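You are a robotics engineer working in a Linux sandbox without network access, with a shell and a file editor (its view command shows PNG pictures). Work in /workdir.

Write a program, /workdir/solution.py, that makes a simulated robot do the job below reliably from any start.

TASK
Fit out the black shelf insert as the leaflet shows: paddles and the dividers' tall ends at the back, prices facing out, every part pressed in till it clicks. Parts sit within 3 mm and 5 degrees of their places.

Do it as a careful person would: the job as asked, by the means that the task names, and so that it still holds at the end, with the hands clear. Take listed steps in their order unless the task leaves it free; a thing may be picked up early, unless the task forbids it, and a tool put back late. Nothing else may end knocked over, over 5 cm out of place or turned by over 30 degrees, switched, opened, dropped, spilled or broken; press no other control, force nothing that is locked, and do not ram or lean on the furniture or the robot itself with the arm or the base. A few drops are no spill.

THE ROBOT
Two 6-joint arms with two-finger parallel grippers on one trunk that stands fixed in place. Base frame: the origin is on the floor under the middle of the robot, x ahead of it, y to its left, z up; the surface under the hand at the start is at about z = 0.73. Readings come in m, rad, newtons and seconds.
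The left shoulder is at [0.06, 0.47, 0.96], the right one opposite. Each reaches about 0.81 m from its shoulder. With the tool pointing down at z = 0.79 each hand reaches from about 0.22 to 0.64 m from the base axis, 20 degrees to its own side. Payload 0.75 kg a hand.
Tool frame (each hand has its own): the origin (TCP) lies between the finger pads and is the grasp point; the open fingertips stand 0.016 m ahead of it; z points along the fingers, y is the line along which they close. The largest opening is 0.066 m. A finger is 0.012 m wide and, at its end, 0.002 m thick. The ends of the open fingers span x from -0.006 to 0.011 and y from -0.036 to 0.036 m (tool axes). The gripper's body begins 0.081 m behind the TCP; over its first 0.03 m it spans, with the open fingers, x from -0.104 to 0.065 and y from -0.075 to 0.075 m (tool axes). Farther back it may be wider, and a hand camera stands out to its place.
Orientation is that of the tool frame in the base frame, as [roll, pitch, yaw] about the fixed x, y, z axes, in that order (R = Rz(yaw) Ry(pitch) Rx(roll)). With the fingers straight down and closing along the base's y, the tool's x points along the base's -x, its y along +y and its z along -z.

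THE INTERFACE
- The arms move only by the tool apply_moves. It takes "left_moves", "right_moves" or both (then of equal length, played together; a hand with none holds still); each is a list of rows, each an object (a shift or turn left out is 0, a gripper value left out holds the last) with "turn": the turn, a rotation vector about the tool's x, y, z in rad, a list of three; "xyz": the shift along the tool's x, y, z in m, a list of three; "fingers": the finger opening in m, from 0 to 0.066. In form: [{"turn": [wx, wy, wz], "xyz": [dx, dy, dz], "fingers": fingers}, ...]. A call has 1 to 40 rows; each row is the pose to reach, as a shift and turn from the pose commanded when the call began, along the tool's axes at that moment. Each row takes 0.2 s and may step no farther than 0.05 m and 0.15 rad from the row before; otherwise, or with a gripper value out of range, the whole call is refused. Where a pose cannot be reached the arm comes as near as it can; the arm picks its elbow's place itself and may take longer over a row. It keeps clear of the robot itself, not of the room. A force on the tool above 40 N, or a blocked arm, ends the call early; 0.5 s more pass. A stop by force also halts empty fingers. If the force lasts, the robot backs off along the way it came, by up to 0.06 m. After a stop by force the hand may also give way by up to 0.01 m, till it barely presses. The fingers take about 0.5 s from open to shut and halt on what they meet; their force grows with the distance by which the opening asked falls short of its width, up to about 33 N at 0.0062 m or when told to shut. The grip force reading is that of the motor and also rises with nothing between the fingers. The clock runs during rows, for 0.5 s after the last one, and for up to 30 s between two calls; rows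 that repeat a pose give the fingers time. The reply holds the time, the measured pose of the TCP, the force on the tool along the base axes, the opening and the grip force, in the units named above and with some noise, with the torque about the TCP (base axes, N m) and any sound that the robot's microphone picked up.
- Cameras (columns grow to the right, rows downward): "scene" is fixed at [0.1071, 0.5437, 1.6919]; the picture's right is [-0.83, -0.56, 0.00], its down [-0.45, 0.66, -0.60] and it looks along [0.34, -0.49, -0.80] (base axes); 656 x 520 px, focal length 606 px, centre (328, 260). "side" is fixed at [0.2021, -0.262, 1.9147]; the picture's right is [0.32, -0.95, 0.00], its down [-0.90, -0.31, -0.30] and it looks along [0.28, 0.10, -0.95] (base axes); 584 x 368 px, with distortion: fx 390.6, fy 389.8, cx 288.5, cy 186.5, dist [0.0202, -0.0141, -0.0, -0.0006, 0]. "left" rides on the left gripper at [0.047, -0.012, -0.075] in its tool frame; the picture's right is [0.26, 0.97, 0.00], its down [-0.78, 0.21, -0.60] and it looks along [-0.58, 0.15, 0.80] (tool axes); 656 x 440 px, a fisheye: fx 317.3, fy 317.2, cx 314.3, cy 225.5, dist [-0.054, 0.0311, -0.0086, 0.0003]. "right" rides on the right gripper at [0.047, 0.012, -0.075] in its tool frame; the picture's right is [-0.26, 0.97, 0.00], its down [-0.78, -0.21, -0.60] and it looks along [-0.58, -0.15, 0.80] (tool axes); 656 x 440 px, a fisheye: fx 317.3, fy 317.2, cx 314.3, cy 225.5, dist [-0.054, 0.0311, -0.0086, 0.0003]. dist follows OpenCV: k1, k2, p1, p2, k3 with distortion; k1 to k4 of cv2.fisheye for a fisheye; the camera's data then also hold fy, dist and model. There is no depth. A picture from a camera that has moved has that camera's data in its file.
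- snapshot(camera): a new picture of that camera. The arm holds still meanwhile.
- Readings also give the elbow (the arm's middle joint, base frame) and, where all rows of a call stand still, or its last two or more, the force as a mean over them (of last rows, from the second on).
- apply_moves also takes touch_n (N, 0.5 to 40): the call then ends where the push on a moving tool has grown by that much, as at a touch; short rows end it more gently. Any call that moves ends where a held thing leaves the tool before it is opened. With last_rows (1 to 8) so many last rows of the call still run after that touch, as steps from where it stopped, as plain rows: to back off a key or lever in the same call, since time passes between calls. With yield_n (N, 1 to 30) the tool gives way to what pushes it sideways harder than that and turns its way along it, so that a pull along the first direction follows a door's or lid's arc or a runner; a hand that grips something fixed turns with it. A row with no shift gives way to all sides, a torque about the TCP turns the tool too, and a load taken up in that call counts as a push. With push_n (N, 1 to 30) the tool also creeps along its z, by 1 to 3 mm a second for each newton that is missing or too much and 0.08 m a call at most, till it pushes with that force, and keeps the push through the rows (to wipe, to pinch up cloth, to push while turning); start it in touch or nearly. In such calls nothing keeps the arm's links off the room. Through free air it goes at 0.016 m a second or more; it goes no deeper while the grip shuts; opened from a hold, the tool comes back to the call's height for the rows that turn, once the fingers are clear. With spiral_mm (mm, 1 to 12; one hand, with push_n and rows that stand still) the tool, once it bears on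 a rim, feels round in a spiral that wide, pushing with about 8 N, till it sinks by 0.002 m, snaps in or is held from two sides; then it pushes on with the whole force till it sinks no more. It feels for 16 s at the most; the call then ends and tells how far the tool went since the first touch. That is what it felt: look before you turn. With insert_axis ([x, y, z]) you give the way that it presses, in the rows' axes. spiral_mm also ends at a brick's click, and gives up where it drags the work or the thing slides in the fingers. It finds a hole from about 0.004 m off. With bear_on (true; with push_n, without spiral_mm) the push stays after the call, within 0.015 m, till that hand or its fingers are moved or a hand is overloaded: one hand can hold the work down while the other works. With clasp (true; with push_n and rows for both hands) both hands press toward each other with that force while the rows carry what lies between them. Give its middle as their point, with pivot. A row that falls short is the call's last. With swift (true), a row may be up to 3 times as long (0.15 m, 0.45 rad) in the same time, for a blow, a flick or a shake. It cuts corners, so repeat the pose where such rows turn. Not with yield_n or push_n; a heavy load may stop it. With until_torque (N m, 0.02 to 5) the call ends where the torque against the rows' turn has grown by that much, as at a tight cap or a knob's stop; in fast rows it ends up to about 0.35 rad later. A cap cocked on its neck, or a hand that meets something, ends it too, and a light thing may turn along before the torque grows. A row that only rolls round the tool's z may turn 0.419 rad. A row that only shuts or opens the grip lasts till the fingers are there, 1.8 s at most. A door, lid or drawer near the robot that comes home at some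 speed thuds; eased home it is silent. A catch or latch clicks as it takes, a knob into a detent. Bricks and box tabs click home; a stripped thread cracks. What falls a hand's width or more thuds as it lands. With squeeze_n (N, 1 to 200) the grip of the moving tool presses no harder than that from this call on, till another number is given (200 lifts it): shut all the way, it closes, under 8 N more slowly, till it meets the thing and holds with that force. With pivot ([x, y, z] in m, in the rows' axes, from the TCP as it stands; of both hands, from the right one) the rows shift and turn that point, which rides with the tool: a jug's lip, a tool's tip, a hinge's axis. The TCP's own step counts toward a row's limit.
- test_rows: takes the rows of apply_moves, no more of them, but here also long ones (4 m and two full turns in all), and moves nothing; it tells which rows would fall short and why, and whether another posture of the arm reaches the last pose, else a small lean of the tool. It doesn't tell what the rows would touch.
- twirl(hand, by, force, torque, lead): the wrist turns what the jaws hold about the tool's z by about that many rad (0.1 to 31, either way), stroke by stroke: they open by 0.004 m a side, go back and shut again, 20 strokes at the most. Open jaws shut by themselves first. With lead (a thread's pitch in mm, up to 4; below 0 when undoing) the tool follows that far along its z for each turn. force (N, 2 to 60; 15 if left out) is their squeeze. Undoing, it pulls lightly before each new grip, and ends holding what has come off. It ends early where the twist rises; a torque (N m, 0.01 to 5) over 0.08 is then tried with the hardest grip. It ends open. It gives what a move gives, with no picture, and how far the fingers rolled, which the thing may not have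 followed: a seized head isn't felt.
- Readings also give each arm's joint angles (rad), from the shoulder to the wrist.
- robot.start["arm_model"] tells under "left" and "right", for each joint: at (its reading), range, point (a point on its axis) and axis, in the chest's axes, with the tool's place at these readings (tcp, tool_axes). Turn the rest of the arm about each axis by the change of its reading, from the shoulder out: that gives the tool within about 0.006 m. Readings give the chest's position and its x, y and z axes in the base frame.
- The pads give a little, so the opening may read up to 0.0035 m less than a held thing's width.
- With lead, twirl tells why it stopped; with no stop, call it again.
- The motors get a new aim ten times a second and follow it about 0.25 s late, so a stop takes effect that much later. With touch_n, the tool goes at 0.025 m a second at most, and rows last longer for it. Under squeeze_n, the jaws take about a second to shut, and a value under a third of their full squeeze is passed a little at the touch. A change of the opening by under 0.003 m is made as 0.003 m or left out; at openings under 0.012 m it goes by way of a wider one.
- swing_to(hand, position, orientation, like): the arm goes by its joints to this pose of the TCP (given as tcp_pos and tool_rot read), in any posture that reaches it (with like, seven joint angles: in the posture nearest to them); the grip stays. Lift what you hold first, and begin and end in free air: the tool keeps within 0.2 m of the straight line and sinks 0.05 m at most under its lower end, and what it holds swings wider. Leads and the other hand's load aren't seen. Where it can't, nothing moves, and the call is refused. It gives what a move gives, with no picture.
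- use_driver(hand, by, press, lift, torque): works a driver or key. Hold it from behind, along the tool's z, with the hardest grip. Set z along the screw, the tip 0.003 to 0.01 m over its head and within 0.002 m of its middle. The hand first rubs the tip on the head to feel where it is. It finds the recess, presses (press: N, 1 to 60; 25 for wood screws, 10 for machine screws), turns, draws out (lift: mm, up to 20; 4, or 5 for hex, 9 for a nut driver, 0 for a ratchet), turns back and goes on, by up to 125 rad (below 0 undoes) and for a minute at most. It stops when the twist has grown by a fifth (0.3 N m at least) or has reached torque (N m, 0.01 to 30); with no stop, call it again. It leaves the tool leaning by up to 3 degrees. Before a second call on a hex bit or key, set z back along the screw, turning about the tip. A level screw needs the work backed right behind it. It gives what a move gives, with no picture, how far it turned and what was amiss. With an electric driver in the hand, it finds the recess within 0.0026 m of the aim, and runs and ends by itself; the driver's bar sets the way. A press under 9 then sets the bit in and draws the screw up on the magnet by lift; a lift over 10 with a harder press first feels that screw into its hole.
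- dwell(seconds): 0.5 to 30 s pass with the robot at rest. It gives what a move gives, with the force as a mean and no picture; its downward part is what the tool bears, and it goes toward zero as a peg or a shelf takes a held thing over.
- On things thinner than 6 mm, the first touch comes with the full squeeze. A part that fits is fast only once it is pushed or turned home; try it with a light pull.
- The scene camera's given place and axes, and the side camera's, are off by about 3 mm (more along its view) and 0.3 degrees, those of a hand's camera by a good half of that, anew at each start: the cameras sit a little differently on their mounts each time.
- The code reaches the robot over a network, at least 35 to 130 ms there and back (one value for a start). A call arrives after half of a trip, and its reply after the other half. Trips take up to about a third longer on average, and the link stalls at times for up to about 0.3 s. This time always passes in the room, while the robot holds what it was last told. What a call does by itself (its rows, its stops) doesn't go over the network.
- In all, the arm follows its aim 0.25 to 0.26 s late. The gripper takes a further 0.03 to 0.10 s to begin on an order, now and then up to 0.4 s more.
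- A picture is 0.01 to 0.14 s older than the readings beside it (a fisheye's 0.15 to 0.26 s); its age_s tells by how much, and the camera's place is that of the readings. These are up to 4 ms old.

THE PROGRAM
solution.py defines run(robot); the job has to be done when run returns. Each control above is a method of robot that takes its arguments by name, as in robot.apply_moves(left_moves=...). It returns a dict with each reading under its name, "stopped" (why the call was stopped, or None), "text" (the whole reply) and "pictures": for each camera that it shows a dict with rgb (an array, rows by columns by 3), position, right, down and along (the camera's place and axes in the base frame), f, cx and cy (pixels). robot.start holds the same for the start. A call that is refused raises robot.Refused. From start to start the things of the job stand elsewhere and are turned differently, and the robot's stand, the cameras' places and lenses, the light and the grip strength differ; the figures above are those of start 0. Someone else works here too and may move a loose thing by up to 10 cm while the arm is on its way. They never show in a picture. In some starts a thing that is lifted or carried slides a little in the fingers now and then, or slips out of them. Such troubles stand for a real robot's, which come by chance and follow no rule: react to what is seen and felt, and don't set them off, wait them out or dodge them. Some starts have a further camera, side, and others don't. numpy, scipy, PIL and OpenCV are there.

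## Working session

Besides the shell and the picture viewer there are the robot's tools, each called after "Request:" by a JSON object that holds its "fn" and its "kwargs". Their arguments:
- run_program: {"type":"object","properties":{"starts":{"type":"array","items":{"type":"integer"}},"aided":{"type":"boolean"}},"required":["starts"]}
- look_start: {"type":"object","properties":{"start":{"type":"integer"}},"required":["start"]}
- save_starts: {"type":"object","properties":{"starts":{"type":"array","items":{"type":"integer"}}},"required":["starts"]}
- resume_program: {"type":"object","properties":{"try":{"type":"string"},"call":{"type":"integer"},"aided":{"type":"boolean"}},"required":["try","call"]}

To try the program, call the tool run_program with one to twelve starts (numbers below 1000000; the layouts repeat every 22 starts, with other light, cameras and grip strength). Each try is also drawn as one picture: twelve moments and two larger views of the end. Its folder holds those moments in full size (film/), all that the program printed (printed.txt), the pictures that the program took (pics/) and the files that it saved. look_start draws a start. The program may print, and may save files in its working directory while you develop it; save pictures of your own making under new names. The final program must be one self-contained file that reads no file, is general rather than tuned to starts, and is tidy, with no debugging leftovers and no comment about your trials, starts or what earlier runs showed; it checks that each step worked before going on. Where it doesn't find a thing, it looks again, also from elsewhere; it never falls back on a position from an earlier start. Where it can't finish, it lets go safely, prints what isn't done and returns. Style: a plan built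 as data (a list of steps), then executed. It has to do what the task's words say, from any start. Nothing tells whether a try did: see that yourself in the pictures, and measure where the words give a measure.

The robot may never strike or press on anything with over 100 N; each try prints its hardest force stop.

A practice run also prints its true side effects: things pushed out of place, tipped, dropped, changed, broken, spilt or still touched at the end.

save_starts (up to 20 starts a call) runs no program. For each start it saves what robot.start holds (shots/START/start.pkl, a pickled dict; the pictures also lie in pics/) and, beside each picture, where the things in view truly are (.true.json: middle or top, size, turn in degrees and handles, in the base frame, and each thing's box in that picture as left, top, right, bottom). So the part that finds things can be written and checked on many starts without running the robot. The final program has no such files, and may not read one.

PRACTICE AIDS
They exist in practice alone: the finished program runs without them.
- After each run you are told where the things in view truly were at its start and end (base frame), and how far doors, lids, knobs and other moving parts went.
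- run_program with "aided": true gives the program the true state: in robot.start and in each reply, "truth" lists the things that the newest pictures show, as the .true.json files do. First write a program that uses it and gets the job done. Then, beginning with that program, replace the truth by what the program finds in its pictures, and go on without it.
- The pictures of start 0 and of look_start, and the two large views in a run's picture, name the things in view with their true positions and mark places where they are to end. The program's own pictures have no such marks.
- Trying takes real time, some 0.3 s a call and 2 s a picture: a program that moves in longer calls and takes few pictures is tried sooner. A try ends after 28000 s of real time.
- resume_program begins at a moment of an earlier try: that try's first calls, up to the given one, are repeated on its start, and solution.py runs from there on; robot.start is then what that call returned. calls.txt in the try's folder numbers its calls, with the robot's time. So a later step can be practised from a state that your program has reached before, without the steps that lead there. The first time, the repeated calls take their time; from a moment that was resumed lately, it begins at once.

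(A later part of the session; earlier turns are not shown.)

```bash
sed -n 561,1130p /workdir/solution.py | cut -c1-200 | head -c 29900
```

```text
class View:
    """A picture with its camera's pose, how sure that pose is, and where the arms stand in the way."""

    def __init__(self, picture, frame, doubt, arms, owner=None):
        self.rgb, self.frame = picture['rgb'], frame
        self.certainty = np.diag(doubt ** -2.0)
        self.focal = np.array([picture['f'], picture.get('fy', picture['f'])])
        self.centre = np.array([picture['cx'], picture['cy']])
        self.fisheye = picture.get('model') == 'fisheye'
        self.bend = picture.get('dist', np.zeros(5))
        self.sight = self.sight_past(arms, owner)

    @property
    @functools.lru_cache(6)
    def image(self):
        return cv2.GaussianBlur(16 * np.sqrt(self.rgb.astype(np.float32)), (0, 0), 0.7)

    @functools.lru_cache(10)
    def field(self, blur):
        return cv2.GaussianBlur(edge_field(self.image) * (self.sight > 0)[..., None], (0, 0), blur)

    def placed(self, frame):
        """The same lens and fingers with the camera at another pose."""
        view = copy.copy(self)
        view.frame = frame
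        return view

    def sight_past(self, arms, owner):
        """For each pixel, how many mm one sees before an arm is in the way."""
        sight = np.full(self.rgb.shape[:2], FREE_SIGHT, np.uint16)
        fingers = 2 * len(FINGER_SKIN)
        dots = [np.c_[arm.skin(arm.q), ARM_DOT_SIZES][len(HAND_MARGINS) * (arm is owner):] for arm in arms]
        for *point, size in sorted(np.vstack(dots), key=lambda dot: -length(dot[:3] - self.frame[:3, 3])):
            local = (point - self.frame[:3, 3]) @ self.frame[:3, :3]
            if local[Z] > 0.45 * length(local):
                cv2.circle(sight, self.lens(local).round().astype(int), round(self.focal[0] * size / length(local)),
                           round(length(local) / MM), -1)
        if owner:
            for finger in np.split(moved(inverse(self.frame), owner.skin(owner.q)[:fingers]), 2):
                outline = cv2.convexHull(self.lens(finger[finger[:, Z] > 0.012]).round().astype(np.int32))
                cv2.fillConvexPoly(sight, outline, 0)
                cv2.polylines(sight, [outline], True, 0, 12)
            rows, columns = np.indices(sight.shape)
            sight[np.hypot(columns - self.centre[0], rows - self.centre[1]) > IMAGE_CIRCLE * self.focal[0]] = 0
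        sight[:5] = sight[-5:] = sight[:, :5] = sight[:, -5:] = 0
        return sight

    def lens(self, local):
        """The pixels of points in the camera's frame."""
        k = self.bend
        if self.fisheye:
            radius = np.hypot(local[..., X], local[..., Y]) + 1e-12
            angle = np.minimum(np.arctan2(radius, local[..., Z]), 1.5)
            square = angle * angle
            scale = angle * (1 + square * (k[0] + square * (k[1] + square * (k[2] + square * k[3])))) / radius
            return local[..., :2] * scale[..., None] * self.focal + self.centre
        flat = np.clip(local[..., :2] / np.maximum(local[..., Z:], 1e-3), -1.3, 1.3)
        square = (flat * flat).sum(-1, keepdims=True)
        scale = 1 + square * (k[0] + square * (k[1] + square * k[4])) + 2 * (flat * [k[3], k[2]]).sum(-1, keepdims=True)
        return (flat * scale + square * [k[3], k[2]]) * self.focal + self.centre

    def project(self, points):
        return self.lens(moved(inverse(self.frame), points))

    def sight_at(self, pixels):
        return sample(self.sight, pixels, cv2.INTER_NEAREST) * MM

    def shows(self, points, others=()):
        eye = self.frame[:3, 3]
        return (self.sight_at(self.project(points)) > length(points - eye) + 0.002) & unhidden(eye, points, others)

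    def edges(self, thing, others=(), most=500):
        """The points of the thing's edges that this view shows, and which way the brightness rises across them."""
        shape = thing.shape
        picked = np.nonzero(self.shows(moved(thing.frame, shape.points), [o for o in others if o is not thing]))[0]
        picked = picked[np.random.default_rng(0).permutation(len(picked))[:2 * most]]
        points, tangents = shape.points[picked], shape.tangents[picked]
        eye = moved(inverse(thing.frame), self.frame[:3, 3])
        rays = unit(points - eye)
        across = np.cross(rays, tangents)
        (range_a, normal_a, shade_a), (range_b, normal_b, shade_b) = (
            shape.cast(eye, rays + side * 1.5e-4 * unit(across)) for side in (-1, 1))
        visible = np.abs(np.minimum(range_a, range_b) - length(points - eye)) < 0.0012
        smooth = (np.abs(range_a - range_b) < 0.002) & ((normal_a * normal_b).sum(1) > 0.99) & (shade_a == shade_b)
        keep = np.nonzero(visible & ~smooth & (length(across) > 0.3))[0][:most]
        pixels, ahead, beside = (self.project(moved(thing.frame, (points + 1e-4 * step)[keep]))
                                 for step in (0, tangents, unit(across)))
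        normals = unit(ahead - pixels)[:, ::-1] * [-1, 1]
        normals *= np.sign((normals * (beside - pixels)).sum(1))[:, None]
        contrast = (np.where(range_b > 8, 2, shade_b * normal_b[:, Z])
                    - np.where(range_a > 8, 2, shade_a * normal_a[:, Z]))
        return Edges(points[keep], pixels, normals, contrast[keep] * (thing.kind == 'insert'))

    def nearest_edges(self, edges, reach):
        """How many pixels off each point the picture's edge lies, and how clear that edge is."""
        steps = np.arange(-reach - 1, reach + 1.01, 0.5)
        line = edges.pixels[:, None] + steps[:, None] * edges.normals[:, None]
        along = 1.5 * edges.normals[:, None, ::-1] * [1, -1]
        profile = sum(sample(self.image, line + side * along) for side in (-1, 0, 1)) / 3
        slope = profile[:, 2:] - profile[:, :-2]
        strength = np.sqrt((slope * slope).mean(2)) * (edges.contrast[:, None] * slope.sum(2) >= 0)
        before, here, after = strength[:, :-2], strength[:, 1:-1], strength[:, 2:]
        merit = ((here >= before) & (here > after) & (here > 1.5)) * np.sqrt(np.minimum(here, 20))
        merit = merit * np.exp(-0.5 * (steps[2:-2] / (0.6 * reach)) ** 2)
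        best = np.arange(len(merit)), merit.argmax(1)
        before, here, after = before[best], here[best], after[best]
        offsets = steps[2:-2][best[1]] + 0.25 * (before - after) / np.minimum(before - 2 * here + after, -1e-6)
        return offsets * (merit[best] > 0), (merit[best] > 0) * np.minimum(here / 5, 1)

    def support(self, edges):
        """For each point, how well the picture bears its edge out, from 0 to 1."""
        nx, ny = edges.normals.T
        offsets, clearness = self.nearest_edges(edges, 3)
        field = sample(self.field(0.8), edges.pixels + offsets[:, None] * edges.normals)
        along = (unit(field) * np.stack([nx * nx - ny * ny, 2 * nx * ny], 1)).sum(1) > 0.7
        return np.sqrt(clearness) * along * np.clip(2.2 - np.abs(offsets), 0, 1)

    def unexplained(self, things):
        """A picture that is 0 along the edges that these things account for, and 1 elsewhere."""
        mask = np.ones(self.sight.shape, np.float32)
        for thing in things:
            edges = self.edges(thing, things, most=3000)
            along = 3 * edges.normals[:, ::-1] * [1, -1]
            strokes = np.stack([edges.pixels - along, edges.pixels + along], 1)[self.support(edges) > 0.4]
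            cv2.polylines(mask, list(strokes.round().astype(np.int32)), False, 0, 2)
        return mask

    def pixel_rates(self, points, normals):
        """How the points move across their edges with a turn and shift in the camera's frame."""
        local = moved(inverse(self.frame), points)
        pixels = self.lens(local)
        rates = np.stack([((self.lens(local + 1e-5 * axis) - pixels) * normals).sum(1) / 1e-5 for axis in np.eye(3)], 1)
        return np.hstack([np.cross(local, rates), rates])


def picture_frame(picture):
    axes = np.array([picture['right'], picture['down'], picture['along']]).T
    return pose(Rotation.from_matrix(axes).as_matrix(), picture['position'])


def unhidden(eye, points, things):
    """Which of the points none of these things hides from the eye."""
    clear, ranges = np.ones(len(points), bool), length(points - eye)
    rays = unit(points - eye)
    for thing in things:
        passing = clear & (length(np.cross(rays, thing.middle - eye)) < length(thing.shape.high - thing.shape.middle))
        if passing.any():
            clear[passing] = thing.cast(eye, rays[passing])[0] > ranges[passing] - 0.001
    return clear


def carry(frame):
    """The matrix that takes a turn and shift given in this frame into the frame it stands in."""
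    turn = frame[:3, :3]
    return np.block([[turn, np.zeros((3, 3))], [np.cross(frame[:3, 3], turn.T).T, turn]])


def search(thing, views, others, changes, blur, count=1):
    """The best of these changes of the thing's pose, as poses that are not alike; edges may be off by the blur."""
    frames, scores = changes @ thing.frame, np.zeros(len(changes))
    for view in views:
        edges = view.edges(thing, others, most=int(np.clip(9e5 / len(frames), 60, 200)))
        nx, ny = edges.normals.T
        pixels = np.clip(round(2 * blur * view.focal[0] / length(thing.middle - view.frame[:3, 3])) / 2, 1, 4)
        for some in np.array_split(np.arange(len(frames)), len(frames) // 500 + 1):
            found = sample(view.field(pixels), view.lens(moved(inverse(view.frame) @ frames[some], edges.points)))
            scores[some] += pixels * (found * np.stack([nx * nx - ny * ny, 2 * nx * ny], 1)).sum((1, 2))
    return [frame for _, frame in unlike(thing.shape, frames, scores, 0.005, count)]


def unlike(shape, frames, scores, distance, count):
    """The best scores and their poses, of which no two are within this distance at all corners."""
    corners, left, best = moved(frames, box(*zip(shape.low, shape.high))), np.argsort(-scores), []
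    while len(left) and len(best) < count:
        best.append((scores[left[0]], frames[left[0]]))
        left = left[length(corners[left] - corners[left[0]]).max(1) > distance]
    return best


def changes_about(frame, **ranges):
    """A grid of changes of pose in this frame's axes; each range is a half width and a step."""
    axes = [np.arange(-round(half / step), round(half / step) + 1) * step
            for half, step in (ranges.get(name, (0, 1)) for name in ('roll', 'pitch', 'yaw', 'x', 'y', 'z'))]
    return frame @ from_twist(np.stack(np.meshgrid(*axes), -1).reshape(-1, 6)) @ inverse(frame)


def align(thing, views, others, frame, doubt, expected=None, reaches=(5, 5, 3, 3, 2, 2)):
    """Fits the thing's edges to the pictures, and lets each camera give a little as well.

    The pose is held to the expected one by the doubt, a turn and shift in the given frame.
    Returns the cameras' fitted poses and how much the pictures tell about each.
    """
    expected = thing.frame if expected is None else expected
    state = np.zeros((len(views) + 1, 6))
    state[0] = to_twist(inverse(frame) @ thing.frame @ inverse(expected) @ frame)
    cameras = [view.frame for view in views]
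    prior = block_diag(np.diag(np.asarray(doubt) ** -2.0), *[view.certainty for view in views])
    for reach in reaches:
        rates, offsets, weights = [], [], []
        for i, view in enumerate(views):
            view.frame = cameras[i] @ from_twist(state[i + 1])
            edges = view.edges(thing, others)
            offset, clearness = view.nearest_edges(edges, reach)
            rate = np.zeros((len(offset),) + state.shape)
            rate[:, i + 1] = -view.pixel_rates(moved(thing.frame, edges.points), edges.normals)
            rate[:, 0] = -rate[:, i + 1] @ carry(inverse(view.frame) @ frame)
            view.frame = cameras[i]
            rates.append(rate.reshape(len(offset), state.size))
            offsets.append(offset)
            weights.append(clearness * EDGE_WEIGHT)
        rates, offsets, weights = np.vstack(rates), np.concatenate(offsets), np.concatenate(weights)
        step = np.zeros(state.size)
        for _ in range(4):
            weighted = rates.T * (weights / (1 + ((offsets - rates @ step) / (0.3 * reach)) ** 2))
            step = np.linalg.solve(weighted @ rates + prior, weighted @ offsets - prior @ state.ravel())
        state += step.reshape(state.shape)
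        thing.frame = frame @ from_twist(state[0]) @ inverse(frame) @ expected
    told = (weighted @ rates).reshape(state.shape * 2)
    return [(camera @ from_twist(state[i + 1]), told[i + 1, :, i + 1]) for i, camera in enumerate(cameras)]


def agreement(thing, views, others, masks=None):
    """The share of the thing's visible edge points that the pictures bear out, and their number.

    With a mask for each view, the points on its zeros are left out.
    """
    found, count = 0.0, 0
    for view in views:
        edges = view.edges(thing, others)
        counted = sample(masks[view], edges.pixels) if masks else np.ones(len(edges.pixels))
        found, count = found + view.support(edges) @ counted, count + counted.sum()
    return found / (count + 10), count


def pin(view, insert, others, reaches=(4, 3, 2, 2)):
    """Corrects the view's pose by the insert, as far as it shows."""
    if len(view.edges(insert, others).points) > 40:
        (view.frame, told), = align(Thing('insert', insert.frame), [view], [o for o in others if o is not insert],
                                    insert.frame, [1e-6] * 6, reaches=reaches)
        view.certainty = view.certainty + told


# ---------------------------------------------------------------- finding things in pictures

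DOWNS = {'track': [(0, 0, -1), (0, 1, 0.1), (0, -1, 0.1), (-0.4, 0, 1)],
         'divider': [(0, 0, -1), (0, 1, 0.3), (0, -1, 0.3)],
         'stop': [(0, 0, -1), (1, 0, 0.3), (-1, 0, 0.3)],
         'tag': [(0, 0, -1), (1, 0, 0), (-1, 0, 0)],
         'rack': [(0, 0, -1)]}
RESTS = {kind: [SHAPES[kind].resting(down) for down in downs] for kind, downs in DOWNS.items()}
PROPPED = {kind: [pose(rot(axis, turn * DEG), half * UP) @ shift(-SHAPES[kind].middle) for turn in (-90, 90)]
           for kind, axis, half in (('divider', X, 0.01), ('stop', Y, 0.0085))}  # the plate's edge on something low
COLOURS = ('pale', 'dark', 'red', 'brown', 'yellow', 'green', 'blue')
PAINTS = {'track': ['blue'], 'divider': ['pale'], 'stop': ['pale'], 'tag': ['red', 'yellow', 'green'],
          'rack': ['brown']}
LEAST_AGREEMENT = {'track': 0.5, 'divider': 0.5, 'stop': 0.39, 'tag': 0.42, 'rack': 0.45}
CLEARLY = 0.1  # how much more agreement leaves no doubt
LYING_DOUBT = [0.035, 0.035, 0.3, 0.02, 0.02, 0.002]
TUMBLED_DOUBT = [0.2, 0.2, 0.2, 0.01, 0.01, 0.01]
CELL, LEVEL = 0.003, 0.004
SWEEP_RIM = 46  # cells, to hold half of the longest thing


def balanced(view, points):
    """The view's red, green and blue at these points, as shares of its white."""
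    bright = view.rgb[view.sight == FREE_SIGHT][::7].astype(np.float32)
    white = np.median(bright[bright.min(1) >= np.percentile(bright.min(1), 70)], 0)
    return (sample(view.rgb, view.project(points)) / white).astype(np.float32)


def colours(view, points):
    """The index in COLOURS of what the view shows at these points."""
    rgb = balanced(view, points)
    hue, saturation, value = cv2.cvtColor(rgb.reshape(-1, 1, 3), cv2.COLOR_RGB2HSV).reshape(-1, 3).T
    tint = np.array([2, 3, 4, 5, 6, 2])[np.digitize(hue, [15, 39, 75, 175, 290])]
    plain = (saturation < 0.3) | (saturation * value < 0.08)
    return np.where(plain, value < 0.42, tint).reshape(points.shape[:-1])


def colour_shares(views, points, others=()):
    """For each colour, its share of what the views show at these points."""
    seen = np.concatenate([colours(view, points)[view.shows(points, others)] for view in views])
    return dict(zip(COLOURS, np.bincount(seen, minlength=len(COLOURS)) / max(len(seen), 1)))


def best_views(thing, views, others, count):
    """The views that show most of the thing, and largest."""
    points = moved(thing.frame, thing.shape.some_points(40))
    others = [other for other in others if other is not thing]
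    worth = np.array([view.shows(points, others).mean() ** 2 * view.focal[0] / length(thing.middle - view.frame[:3, 3])
                      for view in views])
    return [views[i] for i in np.argsort(-worth)[:count] if worth[i] > 0.15 * worth.max()]


def level_at(thing):
    """A level frame at the thing's middle."""
    return shift(thing.middle)


def settled(part, table):
    """The part's frame, laid exactly on the table if it very nearly rests there."""
    for rest in RESTS[part.kind]:
        turn = part.frame[:3, :3] @ rest[:3, :3].T
        frame = pose(rot(Z, np.arctan2(turn[Y, X], turn[X, X])), np.r_[part.middle[:2], table]) @ rest
        if turn[Z, Z] > np.cos(3 * DEG) and abs(moved(frame, part.shape.middle)[Z] - part.middle[Z]) < 0.004:
            return frame
    return part.frame


class Sweep:
    """The edges that the views agree on, level by level above a patch of table, but for those of explained things."""

    def __init__(self, views, low, high, table, levels=16, explained=()):
        counts = np.ceil((np.asarray(high) - low) / CELL).astype(int)
        self.views, self.patch = views, (low, high, table)
        self.cells = np.dstack(list(np.indices(counts) + 0.5) + [np.zeros(counts)]) * CELL + np.r_[low, table]
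        self.edges = np.zeros((levels, 2, *counts), np.float32)
        weights = np.full((levels, 1, *counts), 0.6, np.float32)
        for view in views:
            grey = cv2.GaussianBlur(view.image.min(2), (0, 0), 0.5)
            fresh = view.unexplained(explained)
            for level in range(levels):
                pixels, weight = self.seen_from(view, level)
                fine = cv2.resize(pixels, None, fx=2, fy=2)
                flat, mask = (cv2.remap(image, fine, None, cv2.INTER_LINEAR) for image in (grey, fresh))
                field = cv2.resize(edge_field(flat) * mask[..., None], counts[::-1], interpolation=cv2.INTER_AREA)
                self.edges[level] += np.moveaxis(field, 2, 0) * weight
                weights[level] += weight
        self.edges /= weights

    def beyond(self, things):
        """A higher sweep of the same patch, without what these things account for."""
        return Sweep(self.views, *self.patch, 25, things)

    def points(self, level):
        return self.cells + level * LEVEL * UP

    def seen_from(self, view, level):
        """Where the view shows a level's cells, and how much it counts for each."""
        points = self.points(level)
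        pixels, ranges = view.project(points).astype(np.float32), length(points - view.frame[:3, 3])
        weight = (view.sight_at(pixels) > ranges) / (1 + (ranges / view.focal[0] / 0.0013) ** 2)
        return pixels, cv2.erode(np.float32(weight), None)

    def paint(self, wanted, level):
        """For each cell of a level, the share of the views that show one of these colours there."""
        weights = np.array([self.seen_from(view, level)[1] for view in self.views])
        shown = [np.isin(colours(view, self.points(level)), list(map(COLOURS.index, wanted))) for view in self.views]
        return (weights * shown).sum(0) / (weights.sum(0) + 0.6)

    def guesses(self, kind, rest, allowed, count):
        """The likeliest poses of a thing that rests this way, with its middle over an allowed cell."""
        shape = SHAPES[kind]
        points, tangents = moved(rest, shape.points), shape.tangents @ rest[:3, :3].T
        skyward = [unhidden(eye, points, [Thing(kind, rest)])
                   for eye in np.array([[0.2, 0.1, 0.4], [-0.1, 0.2, 0.4], [-0.2, -0.1, 0.4], [0.1, -0.2, 0.4]])]
        weights = np.mean(skyward, 0) * (np.abs(tangents[:, Z]) < 0.6)
        picked = np.nonzero(weights > 0.3)[0]
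        picked = picked[np.linspace(0, len(picked) - 1, 70).astype(int)]
        points, tangents, weights = points[picked], tangents[picked], weights[picked] / weights[picked].sum()
        levels = np.minimum(np.round(points[:, Z] / LEVEL).astype(int), len(self.edges) - 1)
        rows, columns = allowed.shape
        edges = np.pad(self.edges, [(0, 0)] * 2 + [(SWEEP_RIM, SWEEP_RIM)] * 2)
        yaws = np.arange(0, 360, 4 if length(shape.high - shape.low) > 0.1 else 8) * DEG
        scores = np.zeros((len(yaws), rows, columns), np.float32)
        for yaw, score in zip(yaws, scores):
            starts = np.round((points @ rot(Z, yaw).T)[:, :2] / CELL).astype(int) + SWEEP_RIM
            angles = 2 * (yaw + np.arctan2(tangents[:, Y], tangents[:, X]))
            for (i, j), level, angle, weight in zip(starts, levels, angles, weights):
                patch = edges[level, :, i:i + rows, j:j + columns]
                score += float(weight * np.cos(angle)) * patch[0] - float(weight * np.sin(angle)) * patch[1]
        scores *= allowed
        found = []
        for _ in range(count):
            k, i, j = np.unravel_index(scores.argmax(), scores.shape)
            if scores[k, i, j] < 0.06:
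                break
            found.append((scores[k, i, j], pose(rot(Z, yaws[k]), self.cells[i, j]) @ rest))
            scores[np.cos(yaws - yaws[k]) > 0.7, max(i - 7, 0):i + 8, max(j - 7, 0):j + 8] = 0
        return found

    def tumbled_guesses(self, kind, wanted, known, random, count):
        """The likeliest poses of a thing at any tilt and height; random ones are bettered by ever smaller nudges."""
        shape, levels = SHAPES[kind], range(len(self.edges))
        radius = length(shape.high - shape.middle)
        gaps = np.float32([np.min([thing.distance(self.points(level), 0.02) - 0.015 * (thing.kind == 'leaflet')
                                   for thing in known], 0) for level in levels])
        paint = np.minimum(np.float32([self.paint(wanted, level) for level in levels]) / 0.6, 1)
        edges = self.edges * (gaps > 0.002)[:, None]
        penalty = np.float32(0.3) * (gaps < -0.001) + 0.15 * (1 - paint)
        spread = radius / CELL / 2
        odds = gaussian_filter(np.hypot(edges[:, 0], edges[:, 1]) ** 3 * paint, (3, spread, spread), mode='constant')
        odds = (odds.astype(float) * paint * (gaps > 0)).ravel() + 1e-30
        level, i, j = np.unravel_index(random.choice(odds.size, 200000, p=odds / odds.sum()), gaps.shape)
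        middles = self.cells[i, j] + np.outer(level, LEVEL * UP)
        frames = pose(np.float32(Rotation.random(len(level), 0).as_matrix()), middles)[:, None]
        picked = random.permutation(len(shape.points))[:60]
        points, tangents = shape.points[picked] - shape.middle, shape.tangents[picked]
        for blur, keep in zip(np.geomspace(3, 0.5, 10), np.geomspace(800, 100, 10).astype(int)):
            volume = np.concatenate([gaussian_filter(edges, (0.75 * blur, 0, blur, blur)) * blur, penalty[:, None]], 1)
            volume = np.pad(np.moveaxis(volume, 1, -1), [(1, 1)] * 3 + [(0, 0)])
            volume[0, ..., 2] = 0.3
            scores = np.concatenate([self.score(volume, some, points, tangents) for some in np.array_split(frames, 50)])
            best, scores = frames[np.arange(len(frames)), scores.argmax(1)], scores.max(1)
            order = np.argsort(0.015 * np.log1p(ranks_nearby(best, scores)) - scores)[:keep]
            best, scores = best[order], scores[order]
            nudges = random.normal(size=(keep, 40000 // keep, 6)) * blur * CELL * np.repeat([0.6 / radius, 0.45], 3)
            nudges[:, 0] = 0
            frames = best[:, None] @ from_twist(nudges.reshape(-1, 6)).reshape(keep, -1, 4, 4)
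        return unlike(shape, best @ shift(-shape.middle), scores, 0.008, count)

    def score(self, volume, frames, points, tangents):
        """For each pose, how well a volume's edges run along these points, less the volume's penalty there."""
        offsets = (moved(frames, points) - self.cells[0, 0])[..., [Z, X, Y]]
        index = np.round(offsets / [LEVEL, CELL, CELL]).astype(int) + 1
        found = volume.reshape(-1, 3)[np.ravel_multi_index(np.moveaxis(index, -1, 0), volume.shape[:3], mode='clip')]
        tx, ty = np.moveaxis(frames[..., :2, :3] @ tangents.T, -2, 0)
        return (found[..., 0] * (tx * tx - ty * ty) - found[..., 1] * 2 * tx * ty - found[..., 2]).mean(-1)


def ranks_nearby(frames, scores):
    """For each pose, how many have a better score in the same square of the table."""
    squares = np.round(frames[:, :2, 3] / 0.04) @ [1, 1000]
    order, ranks = np.lexsort((-scores, squares)), np.empty(len(scores))
    ranks[order] = np.arange(len(order)) - np.searchsorted(squares[order], squares[order])
    return ranks


def overlap(new, old):
    """Whether a new thing would stand in an old one, or lie mostly over or under a loose part."""
    for a, b in ((new, old), (old, new)):
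        gaps = a.distance(moved(b.frame, b.shape.points), 0.003)
        if gaps.min() < -0.0013 and (gaps < 0.0015).sum() > 12:
            return True
    inner, eye = 0.8 * moved(new.frame, new.shape.points[::4]) + 0.2 * new.middle, new.middle + UP
    return old.loose and new.loose and (old.cast(eye, unit(inner - eye))[0] < 2).mean() > 0.6


def painted_right(thing, views, others):
    """Whether the thing has its kind's colour in the pictures; a tag's colour is noted."""
    inside = thing.shape.points[::4]
    inside = inside + 0.003 * unit(thing.shape.middle - inside)
    shares = colour_shares(views, moved(thing.frame, inside), [other for other in others if other is not thing])
    colour = max(PAINTS[thing.kind], key=shares.get)
    if thing.kind == 'tag':
        thing.colour = colour
    return shares[colour] > (0.8 if colour == 'pale' else 0.3)


def confirm(kind, guesses, views, known, doubt):
    """Fits things of this kind to the views from these guesses; returns agreements and things, best first."""
    guesses = [(score, Thing(kind, frame)) for score, frame in guesses]
    guesses = [(score, thing, best_views(thing, views, known, 4)) for score, thing in guesses]
    fitted, masks = [], {}
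    for score, thing, near in sorted(guesses, key=lambda guess: sorted(map(views.index, guess[2]))):
        if not near:
            continue
        changes = changes_about(level_at(thing), yaw=(6 * DEG, 2 * DEG), x=(0.006, 0.002), y=(0.006, 0.002),
                                z=(0.4 * doubt[5], 0.002))
        thing.frame, = search(thing, near, known, changes, 0.001)
        reaches = (3, 3, 2, 2) if doubt is LYING_DOUBT else (5, 4, 3, 3, 2, 2)
        align(thing, near, known, level_at(thing), doubt, reaches=reaches)
        if (agreement(thing, near, known)[0] > LEAST_AGREEMENT[kind] and painted_right(thing, near, known)
                and not any(overlap(thing, other) for other in known)):
            masks.update({view: view.unexplained(known) for view in near if view not in masks})
            share, seen = agreement(thing, near, known, masks)
            if seen > 60 and share > LEAST_AGREEMENT[kind]:
                fitted.append((share + score, share, thing))
    return [(share, thing) for _, share, thing in sorted(fitted, key=lambda option: -option[0])]


def resting_guesses(kind, count, sweep, known):
    """The likeliest poses for so many things of this kind that rest on the table among the known ones."""
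    paint = sweep.paint(PAINTS[kind], 2)
    allowed = paint > 0.3 if 'pale' in PAINTS[kind] else cv2.dilate(np.uint8(paint > 0.3), np.ones((15, 15))) > 0
    for thing in known:
        allowed &= thing.distance(sweep.cells + 0.01 * UP, 0.01) > 0.005
    rests = RESTS[kind] + PROPPED.get(kind, [])
    rests = rests[:2] + rests[3:4] if kind in ('stop', 'tag') else rests
    guesses = [guess for rest in rests for guess in sweep.guesses(kind, rest, allowed, 4 * count + 4)]
    return [(score, frame) for score, frame in sorted(guesses, key=lambda guess: -guess[0])[:10 * count + 14]
            if not any(overlap(Thing(kind, frame), other) for other in known)]


def detect(kind, count, sweep, views, known, random):
    """Up to so many things of this kind: those that clearly rest on the table, then tumbled, then doubtful ones."""
    found = []

    def accept(candidates, least):
        for share, thing in candidates:
            if share > least and len(found) < count and not any(overlap(thing, other) for other in found):
                found.append(thing)

    resting = confirm(kind, resting_guesses(kind, count, sweep, known), views, known, LYING_DOUBT)
    accept(resting, LEAST_AGREEMENT[kind] + CLEARLY)
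    for _ in range(3):
        if len(found) < count and kind in PARTS:
            things = known + found
            wanted = [colour for colour in PAINTS[kind] if colour not in [thing.colour for thing in things]]
            guesses = sweep.beyond(things).tumbled_guesses(kind, wanted, things, random, 16)
            doubtful = [share for share, thing in resting if not any(overlap(thing, other) for other in found)]
            least = max([LEAST_AGREEMENT[kind]] + doubtful) + CLEARLY
            accept(confirm(kind, guesses, views, things, TUMBLED_DOUBT), least)
    accept(resting, LEAST_AGREEMENT[kind])
    return found


def still_there(thing, views, others):
    """Whether the views bear a known thing out, or do not show it; its pose is corrected by them."""
    near = best_views(thing, views, others, 4)
    if not near or agreement(thing, near, others)[1] < 60:
        return True
    align(thing, near, others, level_at(thing), LYING_DOUBT, reaches=(3, 3, 2, 2))
    return agreement(thing, near, others)[0] > LEAST_AGREEMENT[thing.kind]


def racked_tags(rack, views, known):
    """The tags that stand in the rack's slots."""
    found = []
    for slot in RACK_SLOTS:
        tag = Thing('tag', rack.frame @ shift(np.array([0, slot, RACK_FLOOR]) * MM))
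        near = best_views(tag, views, known, 4)
        if near:
            align(tag, near, known, tag.frame, [0.02, 0.05, 0.05, 0.002, 0.002, 0.002], reaches=(4, 3, 2, 2))
            if agreement(tag, near, known)[0] > 0.35 and painted_right(tag, near, known):
         
```

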